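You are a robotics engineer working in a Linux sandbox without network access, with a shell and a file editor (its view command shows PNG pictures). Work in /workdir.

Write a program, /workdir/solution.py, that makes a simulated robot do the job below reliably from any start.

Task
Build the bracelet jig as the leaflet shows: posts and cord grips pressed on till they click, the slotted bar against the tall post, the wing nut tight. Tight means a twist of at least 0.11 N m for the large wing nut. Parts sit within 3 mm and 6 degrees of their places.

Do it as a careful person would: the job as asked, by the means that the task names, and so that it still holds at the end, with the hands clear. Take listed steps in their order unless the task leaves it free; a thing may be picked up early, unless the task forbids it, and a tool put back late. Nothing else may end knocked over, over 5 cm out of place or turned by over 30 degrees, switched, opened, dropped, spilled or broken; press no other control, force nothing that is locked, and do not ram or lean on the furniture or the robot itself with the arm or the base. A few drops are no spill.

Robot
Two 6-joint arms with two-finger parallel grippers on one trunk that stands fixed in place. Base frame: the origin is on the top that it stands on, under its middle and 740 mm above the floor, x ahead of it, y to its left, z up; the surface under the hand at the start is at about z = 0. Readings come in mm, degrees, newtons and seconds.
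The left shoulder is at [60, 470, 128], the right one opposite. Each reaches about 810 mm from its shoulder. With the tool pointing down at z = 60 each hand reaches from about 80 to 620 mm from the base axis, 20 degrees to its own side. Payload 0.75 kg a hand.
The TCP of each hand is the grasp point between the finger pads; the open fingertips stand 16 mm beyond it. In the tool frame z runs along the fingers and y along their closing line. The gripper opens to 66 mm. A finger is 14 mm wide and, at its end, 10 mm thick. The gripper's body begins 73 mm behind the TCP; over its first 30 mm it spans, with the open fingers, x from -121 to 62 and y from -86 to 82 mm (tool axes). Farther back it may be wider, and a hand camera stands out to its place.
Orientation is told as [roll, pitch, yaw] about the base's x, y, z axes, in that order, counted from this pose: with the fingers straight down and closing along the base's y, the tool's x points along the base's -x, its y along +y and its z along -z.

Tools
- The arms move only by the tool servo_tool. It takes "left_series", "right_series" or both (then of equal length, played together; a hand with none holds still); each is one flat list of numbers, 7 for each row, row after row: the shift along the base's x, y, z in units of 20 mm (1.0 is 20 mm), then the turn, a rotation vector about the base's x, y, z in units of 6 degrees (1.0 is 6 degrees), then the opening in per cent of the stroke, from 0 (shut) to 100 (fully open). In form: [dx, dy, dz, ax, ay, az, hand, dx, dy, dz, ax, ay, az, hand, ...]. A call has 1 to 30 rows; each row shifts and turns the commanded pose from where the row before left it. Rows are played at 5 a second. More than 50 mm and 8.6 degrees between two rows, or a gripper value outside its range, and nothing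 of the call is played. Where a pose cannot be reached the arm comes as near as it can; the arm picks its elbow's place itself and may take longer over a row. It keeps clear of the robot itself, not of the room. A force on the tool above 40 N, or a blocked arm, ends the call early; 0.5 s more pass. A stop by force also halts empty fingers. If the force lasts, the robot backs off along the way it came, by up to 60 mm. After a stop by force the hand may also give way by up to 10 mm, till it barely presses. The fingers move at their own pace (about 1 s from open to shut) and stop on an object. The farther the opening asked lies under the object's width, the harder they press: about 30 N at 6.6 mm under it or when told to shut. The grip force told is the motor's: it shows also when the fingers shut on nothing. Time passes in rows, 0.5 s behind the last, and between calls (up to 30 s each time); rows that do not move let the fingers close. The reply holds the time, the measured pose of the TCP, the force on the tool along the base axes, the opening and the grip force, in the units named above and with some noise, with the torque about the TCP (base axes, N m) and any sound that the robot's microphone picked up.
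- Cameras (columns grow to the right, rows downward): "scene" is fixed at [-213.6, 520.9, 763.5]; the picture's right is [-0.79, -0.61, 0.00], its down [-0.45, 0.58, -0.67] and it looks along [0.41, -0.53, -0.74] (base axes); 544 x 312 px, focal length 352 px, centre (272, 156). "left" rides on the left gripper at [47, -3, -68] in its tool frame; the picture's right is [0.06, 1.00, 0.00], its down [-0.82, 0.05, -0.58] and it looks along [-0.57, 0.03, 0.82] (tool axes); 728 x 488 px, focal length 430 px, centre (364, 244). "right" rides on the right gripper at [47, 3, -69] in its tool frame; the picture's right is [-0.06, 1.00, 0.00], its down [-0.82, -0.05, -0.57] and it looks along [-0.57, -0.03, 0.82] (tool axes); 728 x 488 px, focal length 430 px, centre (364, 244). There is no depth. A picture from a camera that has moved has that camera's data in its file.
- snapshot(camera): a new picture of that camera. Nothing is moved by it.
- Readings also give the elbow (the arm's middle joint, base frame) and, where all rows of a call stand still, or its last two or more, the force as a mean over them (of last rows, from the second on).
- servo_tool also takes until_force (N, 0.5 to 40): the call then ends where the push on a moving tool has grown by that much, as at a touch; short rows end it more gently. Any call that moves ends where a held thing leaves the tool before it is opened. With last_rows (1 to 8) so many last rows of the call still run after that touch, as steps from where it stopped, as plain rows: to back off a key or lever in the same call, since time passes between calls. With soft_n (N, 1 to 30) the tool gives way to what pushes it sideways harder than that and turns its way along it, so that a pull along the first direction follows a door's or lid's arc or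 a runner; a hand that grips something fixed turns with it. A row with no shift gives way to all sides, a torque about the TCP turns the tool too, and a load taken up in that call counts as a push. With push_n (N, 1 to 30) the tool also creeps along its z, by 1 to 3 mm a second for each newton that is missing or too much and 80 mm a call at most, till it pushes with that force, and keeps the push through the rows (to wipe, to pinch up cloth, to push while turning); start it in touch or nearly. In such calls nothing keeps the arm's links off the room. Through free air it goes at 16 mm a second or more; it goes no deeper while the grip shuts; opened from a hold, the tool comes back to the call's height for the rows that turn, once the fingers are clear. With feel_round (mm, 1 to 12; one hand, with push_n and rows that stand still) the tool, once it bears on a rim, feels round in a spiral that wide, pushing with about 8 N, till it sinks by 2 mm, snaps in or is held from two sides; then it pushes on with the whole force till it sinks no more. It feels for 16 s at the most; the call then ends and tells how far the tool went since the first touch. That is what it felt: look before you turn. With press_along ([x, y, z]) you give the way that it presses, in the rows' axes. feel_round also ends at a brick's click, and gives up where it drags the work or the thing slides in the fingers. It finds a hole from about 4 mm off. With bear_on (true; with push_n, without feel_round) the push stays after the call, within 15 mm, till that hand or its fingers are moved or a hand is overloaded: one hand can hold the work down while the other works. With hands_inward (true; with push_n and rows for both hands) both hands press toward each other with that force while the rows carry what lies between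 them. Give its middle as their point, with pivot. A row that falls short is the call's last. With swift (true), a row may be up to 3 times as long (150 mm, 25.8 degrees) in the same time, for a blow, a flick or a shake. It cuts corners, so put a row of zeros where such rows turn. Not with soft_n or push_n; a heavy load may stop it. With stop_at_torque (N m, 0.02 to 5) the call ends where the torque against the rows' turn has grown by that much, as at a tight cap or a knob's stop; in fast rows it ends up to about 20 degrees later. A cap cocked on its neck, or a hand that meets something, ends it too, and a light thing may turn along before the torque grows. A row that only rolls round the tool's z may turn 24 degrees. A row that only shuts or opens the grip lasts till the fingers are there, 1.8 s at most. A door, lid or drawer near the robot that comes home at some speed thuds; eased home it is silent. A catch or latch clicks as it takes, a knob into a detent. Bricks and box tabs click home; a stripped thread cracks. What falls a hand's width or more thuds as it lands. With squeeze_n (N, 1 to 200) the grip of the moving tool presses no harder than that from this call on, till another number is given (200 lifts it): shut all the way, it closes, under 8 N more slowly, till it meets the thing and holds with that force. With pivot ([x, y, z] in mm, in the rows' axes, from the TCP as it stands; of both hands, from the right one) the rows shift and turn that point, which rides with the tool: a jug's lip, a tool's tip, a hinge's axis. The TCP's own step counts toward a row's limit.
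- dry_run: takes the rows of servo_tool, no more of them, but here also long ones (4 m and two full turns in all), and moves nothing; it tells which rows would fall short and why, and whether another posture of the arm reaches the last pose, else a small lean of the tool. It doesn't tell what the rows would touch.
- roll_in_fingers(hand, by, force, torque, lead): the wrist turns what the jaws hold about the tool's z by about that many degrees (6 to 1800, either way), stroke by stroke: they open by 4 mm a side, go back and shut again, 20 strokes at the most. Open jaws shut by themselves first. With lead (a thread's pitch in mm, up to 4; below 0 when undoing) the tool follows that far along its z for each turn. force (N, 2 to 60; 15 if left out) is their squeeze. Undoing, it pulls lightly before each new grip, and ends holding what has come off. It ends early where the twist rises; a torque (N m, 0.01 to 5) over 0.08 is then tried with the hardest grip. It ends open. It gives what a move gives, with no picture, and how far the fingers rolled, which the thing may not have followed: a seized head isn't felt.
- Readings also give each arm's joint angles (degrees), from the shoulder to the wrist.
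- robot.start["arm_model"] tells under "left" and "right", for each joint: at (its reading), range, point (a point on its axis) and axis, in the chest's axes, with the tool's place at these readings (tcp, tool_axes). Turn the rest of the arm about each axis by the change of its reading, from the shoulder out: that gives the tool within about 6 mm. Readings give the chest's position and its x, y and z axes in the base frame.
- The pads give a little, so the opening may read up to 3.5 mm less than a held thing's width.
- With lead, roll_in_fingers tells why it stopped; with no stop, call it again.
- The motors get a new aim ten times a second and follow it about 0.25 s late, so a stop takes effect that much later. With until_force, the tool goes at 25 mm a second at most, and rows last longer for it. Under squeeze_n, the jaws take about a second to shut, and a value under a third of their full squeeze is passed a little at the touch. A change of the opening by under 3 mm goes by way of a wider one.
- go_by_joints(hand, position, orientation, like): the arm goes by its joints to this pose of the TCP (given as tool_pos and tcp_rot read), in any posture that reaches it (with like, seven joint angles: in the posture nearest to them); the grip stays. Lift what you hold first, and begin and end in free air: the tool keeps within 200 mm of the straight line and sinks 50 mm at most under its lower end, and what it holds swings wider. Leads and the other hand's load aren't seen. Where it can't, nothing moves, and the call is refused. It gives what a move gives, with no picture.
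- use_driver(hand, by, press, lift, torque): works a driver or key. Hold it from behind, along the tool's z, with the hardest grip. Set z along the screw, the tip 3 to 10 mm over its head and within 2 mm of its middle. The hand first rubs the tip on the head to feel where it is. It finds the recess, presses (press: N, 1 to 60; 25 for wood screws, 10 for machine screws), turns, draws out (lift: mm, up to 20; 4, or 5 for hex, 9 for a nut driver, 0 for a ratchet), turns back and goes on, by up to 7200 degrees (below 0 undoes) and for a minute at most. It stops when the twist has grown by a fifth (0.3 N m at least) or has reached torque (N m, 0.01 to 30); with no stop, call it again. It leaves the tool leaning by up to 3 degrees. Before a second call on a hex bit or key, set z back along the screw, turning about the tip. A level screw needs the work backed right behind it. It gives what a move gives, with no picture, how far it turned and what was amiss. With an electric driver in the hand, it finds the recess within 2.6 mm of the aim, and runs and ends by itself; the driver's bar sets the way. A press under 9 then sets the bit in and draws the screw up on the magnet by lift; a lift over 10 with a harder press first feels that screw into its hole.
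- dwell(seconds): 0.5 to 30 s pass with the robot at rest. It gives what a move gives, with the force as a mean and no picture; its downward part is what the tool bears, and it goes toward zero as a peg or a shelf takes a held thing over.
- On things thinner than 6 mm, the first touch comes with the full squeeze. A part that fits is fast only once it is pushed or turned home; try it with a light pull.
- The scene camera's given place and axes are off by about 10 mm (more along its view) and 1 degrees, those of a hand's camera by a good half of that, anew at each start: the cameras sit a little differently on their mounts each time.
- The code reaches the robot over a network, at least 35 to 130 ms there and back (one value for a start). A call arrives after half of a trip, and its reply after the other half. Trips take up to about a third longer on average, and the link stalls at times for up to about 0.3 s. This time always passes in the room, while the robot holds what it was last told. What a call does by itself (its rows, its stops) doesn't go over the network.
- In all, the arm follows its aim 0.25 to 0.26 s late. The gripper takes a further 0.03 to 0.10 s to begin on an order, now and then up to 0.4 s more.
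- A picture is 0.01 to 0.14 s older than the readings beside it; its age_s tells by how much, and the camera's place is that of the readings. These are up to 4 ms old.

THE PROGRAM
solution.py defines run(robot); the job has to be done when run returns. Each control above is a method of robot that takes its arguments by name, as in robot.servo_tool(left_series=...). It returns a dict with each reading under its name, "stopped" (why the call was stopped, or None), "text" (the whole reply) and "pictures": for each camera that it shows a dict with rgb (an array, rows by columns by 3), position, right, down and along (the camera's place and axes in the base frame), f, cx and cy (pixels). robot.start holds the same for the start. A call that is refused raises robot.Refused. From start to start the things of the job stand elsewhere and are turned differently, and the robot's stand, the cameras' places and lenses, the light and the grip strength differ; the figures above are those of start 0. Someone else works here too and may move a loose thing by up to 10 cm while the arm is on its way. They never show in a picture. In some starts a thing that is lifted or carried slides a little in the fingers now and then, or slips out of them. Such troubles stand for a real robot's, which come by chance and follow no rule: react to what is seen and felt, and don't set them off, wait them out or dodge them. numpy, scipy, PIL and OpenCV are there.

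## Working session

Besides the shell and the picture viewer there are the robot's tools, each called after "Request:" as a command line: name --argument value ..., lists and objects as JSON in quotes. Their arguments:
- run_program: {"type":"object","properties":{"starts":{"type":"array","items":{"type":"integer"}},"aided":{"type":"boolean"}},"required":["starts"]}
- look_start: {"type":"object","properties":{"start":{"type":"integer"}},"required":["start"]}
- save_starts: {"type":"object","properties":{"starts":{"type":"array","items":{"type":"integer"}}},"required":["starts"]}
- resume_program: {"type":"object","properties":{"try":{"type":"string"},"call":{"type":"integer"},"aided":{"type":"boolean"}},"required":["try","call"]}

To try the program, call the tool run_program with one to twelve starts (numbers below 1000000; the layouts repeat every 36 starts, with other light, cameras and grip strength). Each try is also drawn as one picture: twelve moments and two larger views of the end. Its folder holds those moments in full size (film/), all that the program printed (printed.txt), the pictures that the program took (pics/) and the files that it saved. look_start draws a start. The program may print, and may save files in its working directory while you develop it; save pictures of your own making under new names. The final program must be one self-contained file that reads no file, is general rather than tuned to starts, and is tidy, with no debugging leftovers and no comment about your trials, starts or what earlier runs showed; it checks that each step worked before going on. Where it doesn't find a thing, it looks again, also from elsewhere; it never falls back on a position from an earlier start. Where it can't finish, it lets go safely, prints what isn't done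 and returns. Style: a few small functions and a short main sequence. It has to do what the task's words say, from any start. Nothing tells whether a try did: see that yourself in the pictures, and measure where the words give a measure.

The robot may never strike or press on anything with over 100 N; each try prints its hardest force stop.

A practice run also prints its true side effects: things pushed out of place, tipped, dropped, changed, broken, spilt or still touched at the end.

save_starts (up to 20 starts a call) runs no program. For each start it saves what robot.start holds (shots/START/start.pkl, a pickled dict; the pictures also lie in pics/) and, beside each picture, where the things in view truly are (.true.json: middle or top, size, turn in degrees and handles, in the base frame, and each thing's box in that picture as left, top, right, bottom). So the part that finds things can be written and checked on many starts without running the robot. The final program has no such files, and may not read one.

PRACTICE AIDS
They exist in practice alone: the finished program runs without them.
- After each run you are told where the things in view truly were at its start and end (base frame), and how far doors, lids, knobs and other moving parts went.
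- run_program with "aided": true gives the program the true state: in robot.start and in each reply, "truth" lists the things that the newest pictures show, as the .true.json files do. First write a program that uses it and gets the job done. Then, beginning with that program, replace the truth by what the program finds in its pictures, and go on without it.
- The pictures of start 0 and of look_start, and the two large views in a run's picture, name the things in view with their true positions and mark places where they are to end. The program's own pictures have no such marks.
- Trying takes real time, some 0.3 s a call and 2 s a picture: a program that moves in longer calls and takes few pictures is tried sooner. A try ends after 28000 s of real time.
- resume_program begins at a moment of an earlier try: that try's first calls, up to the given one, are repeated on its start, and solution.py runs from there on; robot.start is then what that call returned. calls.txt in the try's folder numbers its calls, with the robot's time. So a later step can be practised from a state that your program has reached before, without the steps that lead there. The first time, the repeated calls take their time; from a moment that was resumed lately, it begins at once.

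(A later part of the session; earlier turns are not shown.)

```bash
cd /workdir/dev; cat src/h_plan.py
```

```text
SEATS = {"tall post": flat(-95, 0, 29.8), "bar": flat(9, 0, 29.8), "washer": flat(42, 0, 40.6), "wing nut": flat(42, 0, 43.6),
         "short post": flat(95, 0, 40.6), "red grip": flat(-95, 0, 77.8), "green grip": flat(95, 0, 77.6)}
HOLDS = {"base": [((0, 0, 22), 0, 42)], "bar": [((x, 0, 9.5), 0, 42) for x in (8, -12)],
         "tall post": [((0, 0, 46), 90, 18), ((0, 0, 46), 0, 42)], "short post": [((0, 0, 35), 90, 18), ((0, 0, 35), 0, 42)],
         "red grip": [((0, 0, 11), 90, 24.4), ((0, 0, 11), 0, 49)], "green grip": [((0, 0, 11), 90, 24.4), ((0, 0, 11), 0, 49)],
         "washer": [((0, 0, 3.5), yaw, 22) for yaw in range(0, 180, 20)], "wing nut": [((0, 0, 10), 90, 33)]}
HUB = pose((0, 0, 9)) @ DOWN @ inv(pose((0.5, 0, 10)))
SWEEP = np.array([(92 * np.cos(a), 92 * np.sin(a), -108, 36) for a in np.radians(range(0, 360, 20))])
RELAY = 3.5
Grasp = collections.namedtuple("Grasp", "tool width fitting")


def grasps_for(name):
    """The ways to hold a part; only those from above serve for fitting it, the others for setting it upright."""
    pinch, most = (pose((1, 0, 10)), 0) if name == "wing nut" else (pose(PINCH), 20)
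    leans = range(-20, 21, 10) if name in ("base", "bar", "washer") else range(-180, 180, 10)
    return [Grasp(pose(at, (0, 0, yaw + flip)) @ pose(turn=(0, lean, 0)) @ DOWN @ inv(pinch), width, abs(lean) <= most)
            for at, yaw, width in HOLDS[name] for flip in (0, 180) for lean in leans]


GRASPS = {name: grasps_for(name) for name in HOLDS}


def seats_for(name):
    """The seat of a part in the base's frame, in each turn that is as good as the others."""
    step = {"bar": 360, "washer": 30, "wing nut": 30}.get(name, 180)
    return np.array([SEATS[name] @ flat(0, 0, 0, yaw) for yaw in range(0, 360, step)])


def lifted(m, height):
    return pose((0, 0, height)) @ m


def clearance(world, tools, spheres, *spared):
    """For each tool pose, the least gap between spheres that ride with the tool and the things on the table."""
    centres = (spheres[:, :3] @ np.swapaxes(tools[:, :3, :3], 1, 2) + tools[:, None, :3, 3]).reshape(-1, 3)
    least = np.full(len(centres), np.inf)
    for name in set(world.now) - set(spared):
        local = apply(inv(world.place(name)), centres).T
        for q in world.shapes[name].hulls:
            least = np.minimum(least, (q[:, :3] @ local + q[:, 3:]).max(0))
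    return (least.reshape(len(tools), -1) - spheres[:, 3]).min(1)


def outline_spheres(name):
    points = SHAPES[name].point
    points = points[np.unique(points // 9 @ [1, 100, 10000], return_index=True)[1]]
    return np.c_[points, np.full(len(points), 2)]


def grasp_costs(world, arm, name, places, fitting=False):
    """How hard it is to hold a part at each of many places (rows) with each of its grasps (columns)."""
    costs = np.full((len(places), len(GRASPS[name])), np.inf)
    for k, grasp in enumerate(GRASPS[name]):
        tools, spheres = places @ grasp.tool, hand_spheres(min(grasp.width + 16, 66))
        lean = 180 - tilt_of(tools)
        i = np.flatnonzero((lean < 60) & ((tools[:, 2, :3] @ spheres[8:, :3].T + tools[:, 2, 3:] - spheres[8:, 3]).min(1) > 2))
        if len(i) and (grasp.fitting or not fitting):
            cost = strain(arm.side, tools[i], arm.offsets) + strain(arm.side, lifted(tools[i], 50), arm.offsets)
            if fitting and name == "wing nut":
                cost += strain(arm.side, tools[i] @ flat(0, 0, 0, 100), arm.offsets)
            i, cost = i[np.isfinite(cost)], cost[np.isfinite(cost)]
            if len(i):
                room = clearance(world, tools[i], spheres, name, "base" if fitting else name)
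                cost += np.where(room < 0, np.inf, np.maximum(2 - room / 10, 0) ** 2) + (lean[i] / (15 if fitting else 25)) ** 2
                costs[i, k] = cost + grasp.width / 60 + 0.4 * world.tried[name, arm.side, k]
    return costs


def transfer_costs(world, name, starts, goals, fitting=False):
    """How hard it is to take a part from a start to a goal, by start, goal, arm and grasp."""
    return np.stack([grasp_costs(world, arm, name, starts)[:, None] + grasp_costs(world, arm, name, goals, fitting)
                     for arm in world.arms], 2)


def free_spots(world, name, lie, turn):
    """Poses on the table at which a part would stand clear of everything, and the cost of how tight they are."""
    spots = np.array([flat(x, y, 0, yaw) @ lie for x, y, yaw in box(range(110, 311, 25), range(-210, 211, 30), range(0, 360, turn))])
    outline = outline_spheres(name)
    spots = spots[(spots[:, 0, :3] @ outline[:, :3].T + spots[:, 0, 3:]).max(1) < 345]
    room = clearance(world, spots, outline, name)
    return spots[room > 14], (np.maximum(50 - room[room > 14], 0) / 25) ** 2


def workplace_costs(world, bases, names):
    """For each place of the base, how hard it is to fit the named parts on it there."""
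    total = np.zeros(len(bases))
    for name in set(names) - {"washer"}:
        seats = seats_for(name)[::3 if name == "wing nut" else 1]
        places = (bases[:, None] @ seats).reshape(-1, 4, 4)
        costs = [grasp_costs(world, arm, name, places, True) + np.minimum(grasp_costs(world, arm, name, world.place(name)[None])
                 if name in world.now else 0, RELAY) for arm in world.arms]
        total += np.min(costs, (0, 2)).reshape(len(bases), -1).min(1)
    if "wing nut" in names:
        room = clearance(world, bases @ SEATS["wing nut"] @ HUB, SWEEP, "base")
        total += np.where(room < 8, np.inf, np.maximum(2.5 - room / 12, 0) ** 2)
    return total


def swing(arm, start, goal):
    """Poses along which the joints turn evenly."""
    a, b = joints_for(arm.side, start), joints_for(arm.side, goal)
    knots = [chain(arm.side, a + (b - a) * t)[-1] for t in np.linspace(0, 1, int(np.abs(b - a).max() / 5) + 2)]
    return [m for pair in zip(knots, knots[1:]) for m in line(*pair, 30)]


def travel(world, arm, goal):
    """Goes up, over and down to a pose, no higher than it takes to clear everything."""
    spheres = hand_spheres(max(arm.width, arm.opening))
    if arm.held:
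        outline = outline_spheres(arm.held)
        spheres = np.vstack([spheres, np.c_[apply(arm.grip, outline[:, :3]), outline[:, 3]]])
    start, routes = arm.tool(), []
    for height in np.arange(min(start[2, 3], goal[2, 3]), 300, 20):
        up, over = (lifted(m, max(height - m[2, 3], 0)) for m in (start, goal))
        if not routes or np.isfinite(strain(arm.side, np.array([up, over]), arm.offsets)).all():
            across = np.array(swing(arm, up, over))
            floor = (across[:, 2, :3] @ spheres[:, :3].T + across[:, 2, 3:] - spheres[:, 3]).min()
            room = min(clearance(world, across, spheres).min(), floor, 18)
            routes.append((room, line(start, up) + list(across) + line(over, goal)))
            if room == 18:
                break
    room, route = max(routes, key=lambda r: r[0])
    trace("travel", arm.side, goal[:3, 3], room)  #dev
    if room < 3:
        raise Trouble(f"the {arm.side} arm has no free way")
    arm.play(route)


def park(world, arm):
    home = flat(260, 470 * SIDES[arm.side], 240) @ DOWN
    if np.linalg.norm(gap(arm.tool(), home)[:3]) > 70:
        travel(world, arm, home)


def take_turn(world, arm):
    """Gets the other arm out of this one's way."""
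    park(world, world.arms[1 - world.arms.index(arm)])
```

```bash
cd /workdir/dev; cat src/i_steps.py; cat hooks.py build.py ts.sh tr.sh om.py
```

```text
LOOKOUTS = (200, 65, 0, 20), (200, 340, 0, 20), (115, 300, -50, 10), (145, 205, 140, 10), (145, 35, 140, 10)
LOOSE = "bar", "base", "rest", "red grip", "green grip", "tall post", "short post", "washer", "wing nut"


def look_around(world, arm, shift):
    """Views of one arm's half of the table, from lookouts moved by shift."""
    side, shots = SIDES[arm.side], []
    take_turn(world, arm)
    for x, y, yaw, pitch in np.add(LOOKOUTS, shift):
        travel(world, arm, flat(x, y * side, 240, yaw * side) @ pose(turn=(0, pitch, 0)) @ DOWN)
        shots.append((arm.joints, arm.snapshot()))
    first = arm.table_colour is None
    if first:
        arm.table_colour = np.median([bluest(picture) for _, picture in shots], axis=0)
    views = [View(arm, joints, picture) for joints, picture in shots]
    if first:
        any(arm.find_fingers(view) for view in views)
    return views


def still_there(world, name, views):
    """Whether the views bear out where a part is taken to be."""
    sightings = [seen for view in views if (seen := world.track(name, view)) and seen.shown > 0.6]
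    good = [seen for seen in sightings if seen.score > 0.8]
    if len(good) * 2 <= len(sightings):
        return False
    world.put(name, world.place(name), 15)
    for seen in good:
        world.learn(name, seen)
    return True


def survey(world):
    """Looks over the table, anew from other lookouts if need be, till every loose part is found."""
    views, missing = [], [name for name in LOOSE if name == "base" or name not in world.seats]
    for shift in (0, 0, 0, 0), (45, -30, 25, -5), (-10, 45, -20, 0):
        views += [view for arm in world.arms for view in look_around(world, arm, shift)]
        unsure = [name for name in missing if name not in world.now or not still_there(world, name, views)]
        for name in unsure:
            world.now.pop(name, None)
        for name in unsure:
            if name == "wing nut" and "leaflet" not in world.now:
                world.find_leaflet(views)
            world.find(name, views)
            trace("found", name, name in world.now and np.r_[world.place(name)[:3, 3], yaw_of(world.place(name)), tilt_of(world.place(name))], world.rated)  #dev
        missing = [name for name in missing if name not in world.now and name != "rest"]
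        if not missing:
            return
    raise Trouble("not found: " + ", ".join(missing))


def check_hold(world, arm, view):
    """Finds out how the held part sits in the fingers by now."""
    m, about_pinch = arm.hand_eye @ arm.grip, carried(inv(arm.grip) @ pose(PINCH))
    doubt = about_pinch @ spread(2, 0.5, 2, 1, 4, 1.5) @ about_pinch.T
    others = world.others(view, arm.held)
    seen, support, _ = fit(view, SHAPES[arm.held], m, m, doubt, others, WIDE[1:])
    if support < 0.75:
        seen, support, _ = max((seen, support, 0), fit(view, SHAPES[arm.held], m, m, 9 * doubt, others, (60, *WIDE)), key=lambda f: f[1])
    trace("held", arm.held, support, gap(m, seen))  #dev
    if arm.width < 5 or support < 0.45:
        raise Trouble(f"the {arm.held} slipped")
    arm.grip = inv(arm.hand_eye) @ seen


def look(world, arm, name):
    """Takes a picture, checks what the hand holds in it, and sights a part. None if that is out of view."""
    view = View(arm, arm.joints, arm.snapshot())
    if arm.held:
        check_hold(world, arm, view)
    seen = name and world.track(name, view)
    trace("look", name, seen and (np.array(seen[:2]), gap(inv(view.camera()) @ world.place(name), seen.m)))  #dev
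    shot(world, view, name, seen)  #dev
    if seen:
        if seen.score < 0.6:
            raise Trouble(f"the {name} is not where it was")
        miss = gap(inv(view.camera()) @ world.place(name), seen.m)
        if np.linalg.norm(miss[:3]) > 8 or np.linalg.norm(miss[3:]) > 6:
            world.put(name, world.place(name), 30)
        world.learn(name, seen)
    return seen


def pick(world, name, arm, k):
    """Takes a part with its k-th grasp and lifts it a little."""
    grasp = GRASPS[name][k]
    world.tried[name, arm.side, k] += 1
    take_turn(world, arm)
    arm.opening = min(grasp.width + 16, 66)
    travel(world, arm, lifted(world.place(name) @ grasp.tool, 70))
    for height, sideways, slack in (25, 2, 5), (0, 1, 1.3):
        if not look(world, arm, name) or np.isinf(grasp_costs(world, arm, name, world.place(name)[None])[0, k]):
            raise Trouble(f"the {name} cannot be taken as planned")
        goal = lifted(world.place(name) @ grasp.tool, height)
        tips = apply(goal, fingers(grasp.width).point)[:, 2].min()
        arm.settle(lifted(goal, max(-tips, 0)), sideways=sideways, height=slack)
    arm.set_fingers(0)
    trace("grip", arm.width, gap(goal, arm.tool()))  #dev
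    if not -4 < arm.width - grasp.width < 1.5:
        raise Trouble(f"the fingers did not close on the {name} as they should")
    arm.held, arm.origin = name, world.now.pop(name).m
    arm.grip = inv(arm.tool()) @ arm.origin
    arm.grip[1, 3] = inv(grasp.tool)[1, 3]
    arm.slide(lifted(arm.tool(), 25))


def let_go(arm):
    arm.held = None
    arm.set_fingers(arm.width + 15)
    arm.slide(lifted(arm.tool(), 45))


def set_down(world, arm, place):
    name = arm.held
    arm.settle(lifted(place @ inv(arm.grip), 6), arm.grip, sideways=3)
    arm.slide(lifted(place @ inv(arm.grip), -2.5), pace=3)
    let_go(arm)
    world.put(name, place, 15)


def shift(world, name, place):
    """Moves a part to another place on the table."""
    costs = transfer_costs(world, name, world.place(name)[None], place[None])[0, 0]
    side, k = np.unravel_index(costs.argmin(), costs.shape)
    arm = world.arms[side]
    trace("shift", name, arm.side, k, costs.min(), place[:3, 3], yaw_of(place), tilt_of(place))  #dev
    pick(world, name, arm, k)
    look(world, arm, None)
    travel(world, arm, lifted(place @ inv(arm.grip), 25))
    look(world, arm, None)
    set_down(world, arm, place)
    look(world, arm, name)
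    checkpoint(world)  #dev


def stopover(world, name, goals):
    """The place on the table from which a part is best taken on to one of the goals, and the cost of both legs."""
    here, best = world.place(name), (np.inf, None)
    for lie in LIES[name] if tilt_of(here) > 120 else [np.eye(4)]:
        spots, tight = free_spots(world, name, lie, 30)
        if len(spots):
            there = transfer_costs(world, name, here[None], spots).min((0, 2, 3))
            onward = np.min([(grasp_costs(world, arm, name, spots) + grasp_costs(world, arm, name, goals, True).min(0)).min(1)
                             for arm in world.arms], 0)
            costs = tight + there + np.minimum(onward, 30 + tilt_of(lie) / 3 + np.abs(spots[:, 1, 3]) / 50)
            best = min(best, (costs.min(), spots[costs.argmin()]), key=lambda b: b[0])
    return best


def fetch(world, name, seats):
    """Picks a part up for one of its seats; where that takes the other hand or another hold, it is set down first."""
    for _ in range(4):
        goals = world.place("base") @ seats
        costs = transfer_costs(world, name, world.place(name)[None], goals, True)[0]
        cost, place = stopover(world, name, goals) if costs.min() > RELAY else (np.inf, None)
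        trace("fetch", name, costs.min(), cost)  #dev
        if cost + RELAY < costs.min():
            shift(world, name, place)
        elif np.isfinite(costs.min()):
            seat, side, k = np.unravel_index(costs.argmin(), costs.shape)
            trace("option", name, world.arms[side].side, k, GRASPS[name][k].width, tilt_of(GRASPS[name][k].tool))  #dev
            pick(world, name, world.arms[side], k)
            return world.arms[side], seats[seat]
    raise Trouble(f"no way to bring the {name} to its seat")


def place_base(world, names):
    """Moves the base to where the named parts can be fitted on it, unless it stands about as well already."""
    here = world.place("base")
    cost = workplace_costs(world, here[None], names)[0]
    spots, tight = free_spots(world, "base", np.eye(4), 15)
    costs = tight + transfer_costs(world, "base", here[None], spots).min((0, 2, 3)) + RELAY
    spots, costs = spots[costs < cost], costs[costs < cost]
    if len(spots):
        costs += workplace_costs(world, spots, names)
        trace("workplace", cost, costs.min(), len(spots))  #dev
        if costs.min() < cost:
            shift(world, "base", spots[costs.argmin()])


def line_up(world, arm, seat, height, drop=0):
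    """Brings the held part over a seat told in the base's frame, so that a dip by drop leaves it at the given height."""
    for looks in range(5):
        look(world, arm, "base")
        goal = world.place("base") @ seat @ inv(arm.grip)
        lever = levers(arm.side, arm.joints, arm.grip)[1]
        hover = pose(lever / lever[2] * drop) @ lifted(goal, height)
        miss = gap(hover @ arm.grip, arm.tool() @ arm.grip)
        trace("miss", miss)  #dev
        if np.hypot(*miss[:2]) < 0.7 + 0.1 * looks and -2.5 < miss[2] < 3.5 and np.abs(miss[3:]).max() < 2:
            break
        if np.hypot(*miss[:2]) > 10:
            arm.slide(lifted(hover, 15))
        arm.settle(hover, arm.grip)
        arm.bear(0)
    return goal


def carry_over(world, arm, seat, height):
    look(world, arm, None)
    over = lifted(world.place("base") @ seat @ inv(arm.grip), height)
    if arm.held == "bar":
        over = min((over @ flat(0, y) for y in (-50, 50)),
                   key=lambda m: strain(arm.side, m) - min(clearance(world, m[None], hand_spheres(42)), 40) / 20)
    travel(world, arm, over)


def enter(world, arm, seat, entry, depth=2):
    """Lowers the held part onto its pegs, whose tops stand this high over the seat, till it has sunk below them."""
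    carry_over(world, arm, seat, entry + 24)
    for _ in range(7):
        goal = line_up(world, arm, seat, entry, 5)
        before = ((arm.tool() - goal) @ arm.grip)[:3, 3]
        arm.dip(before[2] - entry + 6)
        after = ((arm.tool() - goal) @ arm.grip)[:3, 3]
        trace("enter", before, after)  #dev
        if after[2] < entry - depth:
            return goal
        arm.dip(-8)
        world.put("base", world.place("base"), 3)
    raise Trouble(f"the {arm.held} did not go onto its seat")


def join(world, name, seat):
    world.join(name, seat)
    world.put("base", world.place("base"), 4)


def check_seated(world, arm, name):
    """Looks whether a part that was just let go sits on its seat."""
    join(world, name, SEATS[name])
    base = look(world, arm, "base")
    score, seat = world.sight_seated(name, base, [SEATS[name]], spread(2, 2, 2, 2, 2, 3)) if base else (0, np.eye(4))
    miss = gap(SEATS[name], seat)
    trace("SEATED", name, score, miss)  #dev
    if score < 0.6:
        world.join(name, None)
        raise Trouble(f"the {name} is not on its seat")


def press_on(world, name):
    """Presses a post onto its dowels, or a cord grip onto its post, till it clicks."""
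    arm, seat = fetch(world, name, seats_for(name))
    clicks = arm.clicks
    goal = enter(world, arm, seat, 12 if "post" in name else 10)
    arm.slide(lifted(arm.tool(), (goal - arm.tool())[2, 3]), pace=3)
    for push in 14, 22, 30:
        if push == 14 or arm.clicks == clicks:
            arm.bear(push)
            trace("press", name, push, arm.clicks - clicks, ((arm.tool() - goal) @ arm.grip)[:3, 3])  #dev
    arm.bear(0)
    let_go(arm)
    check_seated(world, arm, name)


def lay_bar(world, name):
    """Lays the bar over the two pins, a little off the tall post, and slides it up against that."""
    arm, seat = fetch(world, name, seats_for(name) @ flat(5, 0))
    carry_over(world, arm, seat, 48)
    goal = line_up(world, arm, seat, 28)
    arm.slide(lifted(goal, 4), pace=3)
    look(world, arm, "base")
    goal = world.place("base") @ seat @ flat(-8, 0) @ inv(arm.grip)
    arm.slide(lifted(goal, 4), pace=2)
    arm.slide(lifted(goal, -1), pace=2)
    let_go(arm)
    check_seated(world, arm, name)


def lay_washer(world, name):
    arm, seat = fetch(world, name, seats_for(name))
    carry_over(world, arm, seat, 37)
    goal = line_up(world, arm, seat, 17)
    arm.slide(lifted(goal, 4), pace=3)
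    let_go(arm)
    check_seated(world, arm, name)


def start_nut(world, name):
    """Sets the nut, held by its wing tips, on the stud and gives it a first quarter turn."""
    arm, seat = fetch(world, name, seats_for(name))
    goal = enter(world, arm, seat, 10, 1.5)
    arm.roll(90, stop_at_torque=0.1)
    seat = inv(goal @ arm.grip @ inv(seat)) @ arm.tool() @ arm.grip
    arm.held = None
    join(world, name, flat(42, 0, seat[2, 3], yaw_of(seat)))
    return arm


def grip_hub(world, arm):
    """Opens, turns the wrist back, and takes the nut anew by its hub. Gives how high the nut stands over its seat."""
    name = "wing nut"
    arm.bear(0)
    arm.set_fingers(48)
    arm.roll(-50 - arm.joints[5])
    world.put("base", world.place("base"), 5)
    base = look(world, arm, "base")
    starts = [world.seats[name] @ flat(0, 0, 0, yaw) for yaw in range(0, 180, 20)]
    score, seat = world.sight_seated(name, base, starts, spread(0.3, 0.3, 2, 0.5, 0.5, 12)) if base else (0, None)
    trace("nut", score, base and (round(seat[2, 3] - 43.6, 1), round(yaw_of(seat)), round(yaw_of(world.place("base")), 1)))  #dev
    if score < 0.65:
        world.join(name, None)
        raise Trouble("the wing nut is not on the stud")
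    height = seat[2, 3] - SEATS[name][2, 3]
    world.join(name, SEATS[name] @ flat(0, 0, max(height, 0), yaw_of(seat)))
    goals = [world.place("base") @ SEATS[name] @ flat(0, 0, max(height + 1, 1), yaw_of(seat) + flip) @ HUB for flip in (0, 180)]
    goal = min(goals, key=lambda goal: abs(arm.joints_at(goal)[5] + 65))
    arm.roll(arm.joints_at(goal)[5] - arm.joints[5])
    arm.settle(goal, pose((0, 0, 10)), sideways=1, height=1.6)
    arm.set_fingers(0)
    trace("hub", arm.width, gap(goal, arm.tool()))  #dev
    if not 8 < arm.width < 16:
        raise Trouble("the fingers missed the nut's hub")
    arm.bear(10)
    return height


def tighten(arm):
    """Turns on in small steps and gives the twist that was reached."""
    twists = []
    while len(twists) < 18 and max(twists, default=0) < 0.27:
        arm.roll(3.5)
        twists.append(arm.twist())
    trace("twists", np.array(twists))  #dev
    return max(twists)


def screw_on(world, name):
    """Runs the nut down stroke by stroke, pushing so that the jig cannot turn along, and tightens it."""
    arm, down = start_nut(world, name), False
    for _ in range(30):
        height = grip_hub(world, arm)
        if not down:
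            down = not arm.roll(150 - arm.joints[5], stop_at_torque=0.08)
        elif (twist := tighten(arm)) > 0.22 and height < 1.5:
            arm.bear(0)
            arm.set_fingers(48)
            arm.slide(lifted(arm.tool(), 45))
            return
        else:
            down = twist > 0.13
    raise Trouble("the wing nut did not get tight")


def free_hands(world):
    """After a mishap: puts back what a hand still holds and draws the hands up."""
    for arm in world.arms:
        if arm.held and arm.width > 5:
            try:
                arm.slide(lifted(arm.tool(), 15))
                travel(world, arm, lifted(arm.origin @ inv(arm.grip), 25))
                set_down(world, arm, arm.origin)
            except Trouble as trouble:
                print(trouble)
        if arm.tool()[2, 3] < 150 or arm.held:
            arm.bear(0)
            let_go(arm)
        arm.set_fingers(66)


STEPS = {"tall post": press_on, "bar": lay_bar, "washer": lay_washer, "wing nut": screw_on,
         "short post": press_on, "red grip": press_on, "green grip": press_on}


def build(world):
    """Takes up the job from where it stands."""
    free_hands(world)
    survey(world)
    checkpoint(world)  #dev
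    place_base(world, [name for name in STEPS if name not in world.done])
    for name, step in STEPS.items():
        if name not in world.done:
            step(world, name)
            world.done.append(name)
            checkpoint(world)  #dev
    for arm in world.arms:
        park(world, arm)


def run(robot):
    robot = SPY[0] = Spy(robot)  #dev
    world = World([Arm(robot, side) for side in SIDES])
    for _ in range(4):
        try:
            build(world)
            return print("The jig is built.")
        except Trouble as trouble:
            trace("TROUBLE", trouble)  #dev
            print(trouble)
    print("Not done:", ", ".join(name for name in STEPS if name not in world.done))
import pickle,os,time,json
class Spy:
    def __init__(s,r):
        s.r=r;s.start=r.start;s.Refused=r.Refused;s.log=[];s.out=open('trace.txt','w');s.truth=r.start.get('truth');s.n=0
    def __getattr__(s,name):
        def call(**k):
            rep=getattr(s.r,name)(**k);s.n+=1
            s.log.append((name,k,{**rep,'pictures':{c:{a:b for a,b in p.items() if a!='rgb'} for c,p in rep.get('pictures',{}).items()}}))
            if name=='snapshot': s.truth=rep.get('truth')
            else:
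                ex=[x for x in rep['text'].split('\n') if not x.startswith(('left_','right_','chest','time','left joints','right joints','stops so','truth'))]
                sd='left' if 'left_series' in k or k.get('hand')=='left' else 'right'
                if name!='dry_run':
                    ser=np.reshape(k.get(sd+'_series',[0]*7),(-1,7))
                    s.out.write(f"   #{s.n} {name[:5]} {sd[0]} n{len(ser)} d{(ser[:,:3].sum(0)*20).round(1)} {({a:b for a,b in k.items() if 'series' not in a}) or ''} -> {rep[sd+'_tool_pos']} {rep[sd+'_tcp_rot']} F{rep[sd+'_contact_force']} Tz{rep[sd+'_torque'][2]} w{rep[sd+'_grip_width']} {' | '.join(ex)}\n");s.out.flush()
            return rep
        return call
    def save(s): pickle.dump(s.log,open('calls.pkl','wb'))
SPY=[None]
def trace(*a):
    t=' '.join(str(np.round(x,2)) if isinstance(x,(np.ndarray,float,np.floating)) else str(x) for x in a)
    if SPY[0]: SPY[0].out.write(f'[{SPY[0].n}] '+t+'\n');SPY[0].out.flush()
    else: print(t)
np.set_printoptions(precision=2,suppress=True,linewidth=200)
def overlay(view,bodies,sc=2,crop=True,others=()):
    im=cv2.resize(view.rgb.astype('uint8'),None,fx=sc,fy=sc,interpolation=cv2.INTER_CUBIC);allp=[np.zeros((0,2))]
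    for k,(s,m) in enumerate(bodies):
        i,uv,step,sides=visible_edges(view,s,m,[b for j,b in enumerate(bodies) if j!=k]+list(others))
        for a,d in zip(uv,step):
            p,q=((a-d*.25+.5)*sc-.5)*16,((a+d*.25+.5)*sc-.5)*16
            cv2.line(im,tuple(p.astype(int).tolist()),tuple(q.astype(int).tolist()),[(255,0,255),(0,80,255),(0,255,255),(255,255,0)][k%4],1,cv2.LINE_AA,4)
        allp.append(uv)
    if crop and len(np.vstack(allp)):
        allp=np.vstack(allp)*sc;lo=np.maximum(allp.min(0)-25,0).astype(int);hi=(allp.max(0)+25).astype(int);im=im[lo[1]:hi[1],lo[0]:hi[0]]
    return im
def shot(world,view,name,seen):
    if not SPY[0]: return
    a=view.arm;B=[(world.shapes[name],seen.m if seen else inv(view.camera())@world.place(name))] if name in world.now else []
    if a.held and a.held!=name: B.append((SHAPES[a.held],a.hand_eye@a.grip))
    cv2.imwrite(f'o{SPY[0].n:03d}.jpg',overlay(view,B,1,False,[(view.fingers,a.hand_eye)])[...,::-1],[cv2.IMWRITE_JPEG_QUALITY,92])
    if SPY[0].truth: trace('   truth',' '.join(f"{t['name'][:12]}:{t['centre']}y{t['yaw']}t{t['tilt']}z{t['foot_top_z']}".replace('.0','').replace(' ','') for t in SPY[0].truth if any(k and (k.split()[-1] if 'post' not in k else k.split()[0]) in t['name'] for k in (name,a.held)) ))
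def _st(o): return {k:v for k,v in o.__dict__.items() if k not in('robot','reply')}
def checkpoint(world):
    if not SPY[0]: return
    d=dict(shapes={k:v.__dict__ for k,v in world.shapes.items() if v is not SHAPES.get(k)},arms=[_st(a) for a in world.arms],
      stays=[{**s.__dict__,'sightings':[[world.arms.index(x[0]),*x[1:]] for x in s.sightings]} for s in world.stays],now={k:world.stays.index(v) for k,v in world.now.items()},
      rest={k:v for k,v in world.__dict__.items() if k not in('shapes','arms','stays','now','last')},n=SPY[0].n,time=max(a.reply['time'] for a in world.arms))
    pickle.dump(d,open(f'ck{SPY[0].n:03d}.pkl','wb'));trace('CHECKPOINT',*[np.r_[a.offsets,gap(np.eye(4),a.skew)].round(1) for a in world.arms])
def restore(robot,f):
    d=pickle.load(open(f,'rb'));arms=[]
    for s in d['arms']:
        a=Arm.__new__(Arm);a.slack=np.zeros(6);a.push=0;a.__dict__.update(s);a.robot=robot;a.reply=robot.start;arms.append(a)
    w=World.__new__(World);w.__dict__.update(d['rest']);w.arms=arms;w.shapes=dict(SHAPES);w.stays=[]
    for k,v in d['shapes'].items(): w.shapes[k]=Shape.__new__(Shape);w.shapes[k].__dict__.update(v)
    for s in d['stays']:
        t=Stay.__new__(Stay);t.__dict__.update(s);t.sightings=[[arms[x[0]],*x[1:]] for x in s['sightings']];w.stays.append(t)
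    w.now={k:w.stays[i] for k,i in d['now'].items()}
    if robot is SPY[0]: robot.n=d['n']
    return w
import glob,sys,re
src=''.join(open(f).read() for f in sorted(glob.glob('/workdir/dev/src/*.py')))
if 'dev' in sys.argv: src+='\n'+open('/workdir/dev/hooks.py').read()+'\n'+''.join(open(f).read() for f in sys.argv[2:])
else: src=''.join(l for l in src.splitlines(True) if not l.rstrip().endswith('#dev'))
compile(src,'solution.py','exec');open('/workdir/solution.py','w').write(src);print(len(src.splitlines()),'lines')
#!/bin/bash
# summary of a try
./tr.sh $1 ${2:-0} ${3:-99999} | grep -E "TROUBLE|SEATED|press |twists|option|shift|enter|workplace|stopped|thud|crack|fetch.*inf" | sed -e 's/the commanded.*//' -e 's/ d\[.*->.* w/ w/' | cut -c1-150
#!/bin/bash
# usage: tr.sh run from_call to_call [v]
d=$(ls -d /workdir/runs/$1* | tail -1); grep -v -e "  try" -e "  rating" $d/trace.txt | sed -e 's/array(//g' -e 's/np.float64//g' -e 's/  */ /g' -e 's/\[ /[/g' -e 's/, / /g' -e 's/ servo//' | awk -v a=${2:-0} -v b=${3:-99999} -v v=$4 '{n=$1; gsub(/[^0-9]/,"",n); if(n+0>=a && n+0<=b && (v!="" || $1 !~ /^#/ || $0 ~ /heard|stop|short by/)) print}' | cut -c1-${W:-200}
import sys,glob,cv2,numpy as np
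exec(open('/workdir/dev/dv.py').read())
d=sorted(glob.glob(f'/workdir/runs/{sys.argv[1]}*'))[-1];sc=float(sys.argv[2]);fs=[f'{d}/o{int(n):03d}.jpg' for n in sys.argv[3:]] or sorted(glob.glob(d+'/o*.jpg'))
ims=[]
for f in fs:
    im=cv2.resize(cv2.imread(f)[...,::-1],None,fx=sc,fy=sc,interpolation=cv2.INTER_AREA);cv2.putText(im,f[-7:-4],(2,14),0,.5,(255,255,0));ims.append(im)
sheet(ims,W=min(1600,len(ims)*(ims[0].shape[1]+2)))
```

```bash
cd /workdir/dev; ls ../runs | tail -5; W=190 ./tr.sh 041_start2 66 100 v
```

```text
038_start10
039_start10
040_start10
041_start10
041_start2
 #66 l n1 d[-1. 0.8 -2.7] -> [89.3 -51.5 82.8] [-2.8 0.0 -88.5] F[-0.4 7.0 0.1] Tz0.0 w40.7 
 #67 l n1 d[-0.8 -0.4 0. ] -> [89.4 -51.4 82.6] [-2.7 0.0 -88.5] F[-0.9 6.8 -0.6] Tz0.05 w40.7 
 #68 l n1 d[-0.9 -0.5 0. ] -> [89.0 -51.1 81.1] [-2.7 0.2 -88.5] F[-1.2 9.9 -0.8] Tz0.02 w40.7 
 #69 l n1 d[-0.8 -2.6 21.1] -> [88.7 -53.0 86.2] [-2.8 -0.4 -88.7] F[0.5 -0.1 -6.4] Tz0.0 w40.7 
 #70 l n1 d[-0.1 1.2 -0.1] -> [88.8 -53.4 89.0] [-2.8 -0.7 -88.8] F[1.4 -8.1 -3.4] Tz0.04 w40.7 
 #71 l n1 d[0.1 3.1 -14.8] -> [88.5 -52.2 87.7] [-2.8 -0.4 -88.4] F[1.1 -3.8 2.9] Tz-0.03 w40.7 
 #72 l n1 d[0. 0.9 -9.5] -> [88.5 -50.9 79.4] [-2.8 0.4 -88.7] F[-0.5 2.3 1.1] Tz0.01 w40.7 
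 #73 l n3 d[0.9 -1. 5. ] -> [87.7 -50.1 79.1] [-3.0 0.6 -88.7] F[0.8 4.4 -1.4] Tz0.01 w40.7 
[74] held bar 0.94 [-0.12 -0.08 0.15 -0.14 0.12 0.04]
[74] look base ([0.85 0.13]) [0.38 0.08 0.65 0.27 -0.06 -0.29]))
[74] truth ruledjigba:[90,-49,27]y-90t0z[0,54] slottedjig:[89,-61,63]y-90t1z[50,75]
[74] miss [-2.43 -0.89 -6.16 -0.52 0.93 0.14]
 #75 l n1 d[0.5 -4.1 14.7] -> [89.3 -51.5 80.7] [-2.6 0.2 -88.7] F[0.4 -6.0 -4.0] Tz-0.03 w40.7 
 #76 l n1 d[-0.9 -0.1 4. ] -> [89.9 -54.4 88.5] [-2.5 -1.3 -88.7] F[1.3 -17.4 0.4] Tz-0.04 w40.7 
 #77 l n1 d[-1.6 4.9 -18.7] -> [88.1 -51.1 85.6] [-2.4 -0.2 -88.9] F[0.5 1.8 2.3] Tz0.06 w40.7 
 #78 l n1 d[1.6 -2.1 0. ] -> [88.1 -50.8 82.7] [-2.4 0.2 -89.0] F[-1.1 7.7 0.4] Tz-0.03 w40.7 
 #79 l n1 d[0.4 -1.4 0.1] -> [88.1 -51.4 81.9] [-2.4 0.0 -88.9] F[-0.9 9.9 0.2] Tz-0.02 w40.7 
 #80 l n1 d[-0.1 -1. 14.8] -> [88.3 -51.9 82.1] [-2.4 -0.1 -88.9] F[0.2 -2.3 -4.4] Tz0.03 w40.7 
 #81 l n1 d[0.2 -0.2 6.9] -> [87.6 -52.2 86.5] [-2.8 -0.4 -88.7] F[-0.6 -3.1 -7.1] Tz-0.03 w40.7 
 #82 l n1 d[0.9 0.1 -0. ] -> [87.8 -52.1 87.2] [-2.8 -0.4 -88.7] F[-0.8 -0.9 -6.2] Tz0.0 w40.7 
 #83 l n3 d[-1.7 2.7 -13.9] -> [86.7 -51.5 87.5] [-3.0 -0.3 -88.8] F[-1.2 7.3 -1.5] Tz0.04 w40.7 
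[84] held bar 0.92 [-0.05 -0. -0.01 -0.03 -0.02 0.03]
[84] look base ([0.83 0.17]) [0.26 -0.06 0.18 -0.08 -0.  -0.05]))
[84] truth ruledjigba:[90,-49,27]y-90t0z[0,54] slottedjig:[88,-62,71]y-90t0z[59,83]
[84] miss [-0.76 -1.91 2.32 -0.55 0. 0.09]
 #85 l n1 d[2.6 -1.2 0.1] -> [88.0 -52.6 87.7] [-2.9 -0.6 -88.7] F[0.8 -7.1 2.5] Tz-0.03 w40.7 
 #86 l n1 d[-0.7 1.8 -11.1] -> [88.8 -51.2 83.6] [-2.7 -0.2 -88.7] F[1.1 -2.3 3.1] Tz0.0 w40.7 
 #87 l n1 d[-0.3 -1. 0. ] -> [88.8 -50.8 79.5] [-2.7 0.2 -88.7] F[-0.9 11.4 -0.3] Tz0.0 w40.7 
 #88 l n1 d[-0.3 -3.1 22.8] -> [89.7 -52.1 84.5] [-2.3 -0.3 -88.6] F[0.6 -1.9 -5.7] Tz-0.02 w40.7 
 #89 l n1 d[-1.3 -0.5 0. ] -> [87.8 -53.8 87.8] [-2.2 -0.7 -88.7] F[-0.1 -0.2 -6.0] Tz-0.01 w40.7 
 #90 l n1 d[1.3 3.3 -9.7] -> [86.9 -52.3 84.5] [-2.6 -0.5 -89.3] F[-0.3 -13.6 1.3] Tz0.0 w40.7 
 #91 l n1 d[1.6 0.4 -0. ] -> [88.3 -50.9 84.1] [-2.6 -0.2 -89.1] F[-0.5 7.5 -3.9] Tz-0.01 w40.7 
 #92 l n1 d[0.3 -1.7 0.1] -> [88.7 -51.1 84.3] [-2.5 -0.2 -89.1] F[-0.6 4.6 -2.5] Tz-0.03 w40.7 
 #93 l n3 d[-2.3 3.1 -5.2] -> [87.8 -51.2 84.3] [-2.8 -0.3 -89.2] F[-0.5 -0.9 -1.3] Tz0.04 w40.7 
[94] held bar 0.93 [-0.02 0.02 0.02 0.09 0.03 0.01]
[94] look base ([0.87 0.15]) [0.06 0.4  0.14 0.12 0.07 0.06]))
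[94] truth ruledjigba:[90,-49,27]y-90t0z[0,54] slottedjig:[89,-62,68]y-90t0z[56,80]
[94] miss [-1.13 -0.89 -0.87 -0.28 0.05 -0.34]
 #95 l n1 d[1.6 -1.6 0.1] -> [88.5 -51.2 84.4] [-2.8 -0.3 -89.0] F[-0.3 13.2 -2.6] Tz0.0 w40.7 
 #96 l n1 d[0.2 -1. 0.1] -> [89.5 -51.9 84.5] [-2.7 -0.4 -89.0] F[-1.2 7.2 -0.6] Tz-0.01 w40.7 
 #97 l n1 d[-2.2 -0.4 0. ] -> [89.5 -53.9 84.2] [-2.6 -1.1 -88.9] F[1.0 -6.9 2.0] Tz-0.03 w40.7 
 #98 l n1 d[-0.9 2.9 -0.1] -> [89.1 -51.6 83.9] [-2.7 -0.4 -88.9] F[0.0 1.9 -1.5] Tz-0.03 w40.7 
 #99 l n1 d[-0.4 -1.8 0.1] -> [88.3 -51.5 84.0] [-2.7 -0.3 -89.1] F[-0.6 6.2 -1.4] Tz-0.02 w40.7 
 #100 l n1 d[1.6 -0.7 0. ] -> [88.4 -53.0 83.0] [-2.7 -0.9 -89.1] F[0.4 -10.0 1.4] Tz-0.02 w40.7 
```

```bash
cd /workdir/dev; W=190 ./tr.sh 041_start10 218 232 v; ls ../runs/041_start2 | head -30; cat ../runs/041_start2/calls.txt | sed -n 70,80p | cut -c1-200
```

```text
 #218 r n1 d[-0. -0. 0.] -> [280.3 -4.0 70.9] [0.8 -1.3 97.5] F[-1.0 -2.0 0.3] Tz-0.01 w12.1 
[218] hub 12.1 [0.46 -0.53 1.19 -0.13 -0.13 0.06]
 #219 r n3 d[-0.7 -4.9 -29.2] -> [280.5 -2.7 70.4] [0.7 -1.2 97.5] F[-6.7 -14.4 18.5] Tz0.03 w12.1 
 #220 r n23 d[0. -0. 0.] {'stop_at_torque': 0.08} -> [281.0 -1.3 69.6] [-0.8 1.0 -85.7] F[1.9 1.8 19.1] Tz0.04 w12.2 
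 #221 r n3 d[2.7 7.1 21.3] -> [281.2 -1.4 69.9] [-0.9 0.9 -85.7] F[-5.3 -13.2 0.0] Tz-0.02 w12.2 
 #222 r n1 d[0. 0. 0.] -> [281.1 -0.3 69.5] [-0.8 1.2 -85.8] F[1.7 4.8 2.1] Tz0.02 w48.1 
 #223 r n25 d[0. 0. 0.] -> [281.8 0.8 69.4] [0.1 -1.2 113.8] F[1.7 1.6 2.6] Tz0.03 w48.1 
[224] look base ([0.82 0.65]) [1.76 1.47 0.39 -0.24 -0.09 0.2 ]))
[224] truth ruledjigba:[243,-6,27]y0t0z[0,54]
[224] nut 0.81 ((4.7) -91 (0.0))
 #225 r n3 d[0. 0. 0.] -> [280.9 -0.7 66.8] [0.7 -0.8 96.1] F[-1.8 -4.8 -0.1] Tz-0.02 w48.1 
 #226 r n1 d[0.4 -2.6 10.8] -> [280.6 -1.9 67.6] [1.0 -0.9 95.1] F[6.3 14.8 -1.2] Tz0.03 w48.1 
 #227 r n1 d[2.3 1.8 7.2] -> [280.7 -2.5 71.6] [0.9 -1.0 95.0] F[1.0 1.9 -6.0] Tz0.0 w48.1 
 #228 r n1 d[1.4 1.6 0.1] -> [282.3 -1.8 73.0] [0.4 -1.1 95.1] F[1.0 2.1 -3.8] Tz-0.02 w48.1 
 #229 r n1 d[0. 0. -0.] -> [283.3 0.9 78.3] [0.1 -1.9 95.1] F[0.1 0.9 -3.2] Tz-0.04 w1.7 
[229] hub 1.7 [-2.86 -1.67 -6.29 0.56 -0.9 0.04]
[229] TROUBLE the fingers missed the nut's hub
 #230 l n1 d[-0. 0. 0.] -> [256.2 470.0 243.5] [-0.5 0.2 5.2] F[1.2 -0.2 0.0] Tz0.04 w65.8 
 #231 r n3 d[-1.9 1.2 -9.4] -> [283.6 1.7 78.2] [0.0 -2.0 95.0] F[-5.0 -12.1 -1.9] Tz-0.03 w1.7 
 #232 r n1 d[0. 0. 0.] -> [283.6 1.8 78.2] [0.0 -2.0 95.1] F[-3.4 -7.1 -0.2] Tz-0.03 w16.6 
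calls.txt
ck027.pkl
ck051.pkl
ck114.pkl
ck142.pkl
ck297.pkl
ck315.pkl
ck340.pkl
ck365.pkl
ck482.pkl
ck510.pkl
film
film.png
o030.jpg
o032.jpg
o036.jpg
o038.jpg
o044.jpg
o051.jpg
o055.jpg
o057.jpg
o061.jpg
o063.jpg
o074.jpg
o084.jpg
o094.jpg
o104.jpg
o109.jpg
o114.jpg
o120.jpg
70 154.6 s servo_tool
71 155.4 s servo_tool
72 156.2 s servo_tool
73 157.4 s servo_tool
74 157.5 s snapshot
75 158.7 s servo_tool
76 159.5 s servo_tool
77 160.3 s servo_tool
78 161.1 s servo_tool
79 161.9 s servo_tool
80 162.7 s servo_tool
```

```bash
cd /workdir/runs; for d in 041_start2 041_start10; do tail -1 $d/calls.txt; ls -l --time-style=full-iso $d | awk '{print $7,$9}' | sort | sed -n '2p;3p;$p'; grep -c snapshot $d/calls.txt; ls $d/pics | wc -l; done; ls 041_start2/pics | head; cd ../dev;  W=170 ./tr.sh 041_start2 100 145
```

```text
511 915.8 s servo_tool
00:00:00.000000000 calls.txt
00:00:00.000000000 film.png
11:20:25.011391145 film
105
216
259 577.9 s snapshot
00:00:00.000000000 calls.txt
00:00:00.000000000 film.png
11:15:01.131379562 film
74
154
000_left.json
000_left.png
000_right.json
000_right.png
000_scene.json
000_scene.png
006_left.json
006_left.png
009_left.json
009_left.png
[104] held bar 0.94 [0.02 -0. 0.03 -0.05 0.02 0.01]
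[104] look base ([0.9  0.15]) [0.08 0.22 0.25 -0.08 0.03 0.02]))
[104] truth ruledjigba:[90,-49,27]y-90t0z[0,54] slottedjig:[90,-61,67]y-90t1z[55,79]
[104] miss [-2.23 0.32 -2.2 -0.12 0.34 0.17]
[109] held bar 0.91 [-0.29 -0.02 -0.11 -0. -0.12 -0.01]
[109] look base ([0.87 0.12]) [0.31 -0.62 0.12 -0.31 -0.01 0.18]))
[109] truth ruledjigba:[90,-49,27]y-90t0z[0,54] slottedjig:[89,-61,44]y-90t1z[32,55]
[114] look base ([0.91 0.7 ]) [-3.36 0.85 0.18 0.5  0.27 0.11]))
[114] truth ruledjigba:[90,-46,27]y-90t0z[0,54]
[114] SEATED bar 0.94 [-0.15 0.17 0.14 0.8 -0.02 0.03]
[114] CHECKPOINT [-0.4 1.2 -0.8 2.9 0.1 -0.3 -0.1 0.1 -0.1 0.2 -0.5 -0. ] [0.1 0.1 -0.4 0.7 -2.1 2.4 -0.1 -0.1 -0. -0.2 -0.5 0.1]
[114] fetch washer 2.64 inf
[114] option washer right 42 22 180.0
[114] travel left [260. 470. 240.] 18
[116] travel right [220.94 -85.16 99.2 ] 18
[120] look washer ([0.93 0.99]) [0.12 -0.19 0.23 -0.06 -0.01 -1.86]))
[120] truth nylonwasher:[217,-85,18]y-63t0z[16,19]
[123] look washer ([0.91 0.99]) [-0.21 -0.48 0.44 -0.11 0.06 0.16]))
[123] truth nylonwasher:[217,-85,18]y-63t0z[16,19]
[126] grip 20.6 [0.12 0.61 0.76 0. 0.11 -0.06]
[128] held washer 0.9 [0.06 0.28 0.08 0.59 -0.4 0.02]
[128] look None None
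[128] truth nylonwasher:[217,-87,40]y-63t0z[39,42]
[128] travel right [99.26 -88.43 90.3 ] 18
[131] held washer 0.84 [0.02 -0.01 0.08 0.12 -0.03 0.19]
[131] look base ([0.9  0.61]) [-0.93 -0.77 0.12 -0.75 0.1  -0. ]))
[131] truth ruledjigba:[90,-46,27]y-90t0z[0,54] nylonwasher:[91,-87,82]y74t1z[80,83]
[131] miss [-0.92 1.26 22.04 0.3 0.38 0.19]
[134] held washer 0.82 [-0.02 -0.05 0.14 -0.35 -0.11 -0.07]
[134] look base ([0.88 0.57]) [-0.28 -0.31 0.25 -0.42 0.1  -0.04]))
[134] truth ruledjigba:[90,-46,27]y-90t0z[0,54] nylonwasher:[89,-89,60]y74t1z[59,62]
[134] miss [1.08 -0.53 0.94 -0.05 -0.55 0.03]
[138] held washer 0.85 [-0.03 -0.06 0.12 -0.15 -0.11 0.26]
[138] look base ([0.89 0.58]) [0.18 0.04 0.24 -0.36 0.04 -0.01]))
[138] truth ruledjigba:[90,-46,27]y-90t0z[0,54] nylonwasher:[90,-88,61]y74t1z[59,62]
[138] miss [0.34 0.36 1.22 0.01 -0.5 0.49]
[142] look base ([0.91 0.65]) [3.9  -0.2  -0.26 0.53 -0.91 -0.28]))
[142] truth ruledjigba:[89,-49,27]y-90t0z[0,54]
[142] SEATED washer 0.82 [-0.06 -0.27 -0.49 -0.36 0.02 -0.46]
[142] CHECKPOINT [-0.3 1.2 -0.9 2.9 0.2 -0.3 -0.1 0.1 -0.1 0.2 -0.5 -0. ] [0.2 0. -0.3 0.6 -2.2 2.4 -0.1 -0.2 0. -0.2 -0.6 0.1]
[142] fetch wing nut 1.1 inf
[142] option wing nut right 54 33 180.0
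[142] travel right [172.53 -247.72 90. ] 18
[144] look wing nut ([0.85 0.98]) [0.31 0.46 0.29 0.08 0.04 0.03]))
[144] truth largewingn:[164,-249,8]y100t0z[0,16]
```

```bash
cd /workdir/dev; ./ts.sh 041_start2; ./ts.sh 041_start10; grep -h " nut " ../runs/041_start2/trace.txt | grep -v -e look -e held -e truth -e try -e rating| sed 's/np.float64//g' | cut -c1-80 | tail -16; cat dv.py | head -30
```

```text
[27] workplace 12.78 15.59 388
[27] fetch tall post 1.35 inf
[27] option tall post right 53 18 170.0
[45] enter [0.38 1.03 16.82] [0.48 -2.3 2.75]
[47] press tall post 14 1 [0.87 -1.19 -0.38]
[51] SEATED tall post 0.88 [0.29 -0.13 -0.01 -0.13 -0.3 0.13]
[51] fetch bar 1.46 inf
[51] option bar left 12 42 180.0
[114] SEATED bar 0.94 [-0.15 0.17 0.14 0.8 -0.02 0.03]
[114] fetch washer 2.64 inf
[114] option washer right 42 22 180.0
[142] SEATED washer 0.82 [-0.06 -0.27 -0.49 -0.36 0.02 -0.46]
[142] fetch wing nut 1.1 inf
[142] option wing nut right 54 33 180.0
[164] enter [-0.28 0.77 13.81] [-0.56 -0.04 6.96]
 #275 r n23 w11.2 stopped in row 11 (right hand): the torque grew by the amount asked; 
[294] twists [0.13 0.02 0.02 0.03 -0.01 0.02 0.14 0.2 0.25 0.29]
[297] shift short post left 54 0.6 [210. 30. 0.] 120.0 0.0
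[315] fetch short post 0.6 inf
[315] option short post right 18 18 180.0
[334] enter [0.54 0.7 16.53] [-0.37 -2.19 5.64]
[336] press short post 14 1 [0.07 -1.86 -0.19]
[340] SEATED short post 0.94 [1.06 0.26 0.07 0.4 -1.33 -0.02]
[340] fetch red grip 1.47 inf
[340] option red grip left 18 24.4 180.0
[359] enter [0.16 -0.23 14.63] [-0.06 1.05 4.81]
[361] press red grip 14 1 [-0.12 0.67 -0.31]
[365] SEATED red grip 0.81 [0.05 -0.09 0.13 -0.44 -0.1 -0.11]
[365] fetch green grip 1.41 inf
[365] option green grip right 19 24.4 170.0
[385] enter [0.96 0.57 13.78] [0.48 1.24 8.58]
[391] enter [0.09 0.84 15.4 ] [-0.59 1.8 8.88]
[401] enter [-0.09 0.95 16.56] [-0.39 0.97 8.76]
[409] enter [0.09 0.88 15.42] [-0.09 0.97 8.45]
[423] enter [-0.35 0.42 14.3 ] [-1.36 0.47 8.66]
[434] enter [0.02 0.77 15.7 ] [-0.6 1.07 8.97]
[443] enter [-0.34 0.72 16.35] [-0.74 1.04 8.88]
[444] TROUBLE the green grip did not go onto its seat
[482] fetch green grip 1.65 inf
[482] option green grip right 126 49 180.0
[502] enter [0.03 0.46 14.17] [0.31 -1.09 3.17]
[504] press green grip 14 0 [0.2 -1.02 2.38]
[505] press green grip 22 0 [0.28 -1.01 2.28]
[506] press green grip 30 0 [0.36 -0.91 2.18]
[510] SEATED green grip 0.83 [0.39 -0.14 0.08 -0.47 -1.13 0.19]
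[27] workplace 6.93 11.39 216
[27] fetch tall post 0.6 inf
[27] option tall post right 18 18 180.0
[41] enter [-0.27 1.45 16.25] [-0.74 0.01 3.85]
[43] press tall post 14 1 [-0.84 0.2 0.06]
[47] SEATED tall post 0.92 [-0.01 0.19 -0.04 0.19 0.02 -0.03]
[47] fetch bar 1.46 inf
[47] option bar left 12 42 180.0
[53] TROUBLE the bar is not where it was
[82] workplace 8.2 11.82 473
[82] fetch bar 2.42 inf
[82] option bar left 1 42 170.0
 #94 l n26 w0.0 stopped in row 7 (left hand): the held thing left the tool; 
[94] TROUBLE the left arm was stopped: stopped in row 7 (left hand): the held thing left the tool; 
[123] workplace 8.79 12.36 476
[123] fetch bar 3.01 inf
[123] option bar left 11 42 170.0
[171] SEATED bar 0.93 [-0.73 0.12 0.15 0.75 -0.22 0.01]
[171] fetch washer 2.64 inf
[171] option washer right 52 22 180.0
[192] SEATED washer 0.9 [-0.13 0.07 -0.42 -0.72 -0.15 -0.28]
[192] fetch wing nut 1.1 inf
[192] option wing nut right 18 33 180.0
[208] enter [0.89 0.44 14.8 ] [0.77 1.82 4.95]
[229] TROUBLE the fingers missed the nut's hub
[27] found wing nut [ 171.5  -247.42    0.    100.97    0.  ] 0.9
[142] fetch wing nut 1.1 inf
[142] option wing nut right 54 33 180.0
[169] nut 0.82 ((5.0), -90, (-89.5))
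[179] nut 0.78 ((4.2), 23, (-89.5))
[188] nut 0.79 ((3.6), 24, (-89.6))
[198] nut 0.8 ((3.2), 23, (-89.6))
[206] nut 0.78 ((2.7), 23, (-89.4))
[214] nut 0.81 ((2.3), 22, (-89.4))
[224] nut 0.82 ((1.9), 22, (-89.8))
[232] nut 0.8 ((1.4), 23, (-89.6))
[242] nut 0.82 ((0.8), 22, (-89.9))
[253] nut 0.79 ((0.1), 23, (-89.8))
[261] nut 0.76 ((-0.5), 23, (-89.9))
[270] nut 0.8 ((-0.7), 23, (-89.7))
[279] nut 0.84 ((-0.5), 154, (-89.4))
import pickle,json,glob,os,sys,time
os.environ['OMP_NUM_THREADS']='1';os.environ['OPENBLAS_NUM_THREADS']='1'
for f in sorted(glob.glob('/workdir/dev/src/*.py'))+['/workdir/dev/hooks.py']: exec(compile(open(f).read(),f,'exec'))
cv2.setNumThreads(1)
from PIL import Image
def loadpic(path):
    d=json.load(open(path.replace('.png','.json')));d['rgb']=np.array(Image.open(path).convert('RGB'));return d
def sheet(ims,out='/workdir/dev/m.png',W=1600):
    x=y=h=0;pos=[]
    for i in ims:
        if x+i.shape[1]>W and x: x=0;y+=h;h=0
        pos.append((x,y));x+=i.shape[1]+2;h=max(h,i.shape[0]+2)
    im=Image.new('RGB',(W,y+h))
    for i,p in zip(ims,pos): im.paste(Image.fromarray(np.ascontiguousarray(i)),p)
    im.save(out)
NAMES={'ruled jig base':'base','slotted jig bar':'bar','nylon washer':'washer','tall jig post':'tall post','large wing nut':'wing nut','short jig post':'short post','hardware rest':'rest','jig leaflet':'leaflet'}
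def truth_poses(things,start=0):
    out={}
    for t in things:
        n=NAMES.get(t['name'])
        if t['name']=='cord grip': n='red grip' if (t['centre'][1]>0)!=(start%36 in(7,23)) else 'green grip'
        if n: out[n]=flat(t['centre'][0],t['centre'][1],t['foot_top_z'][0],t['yaw'])
    return out
```

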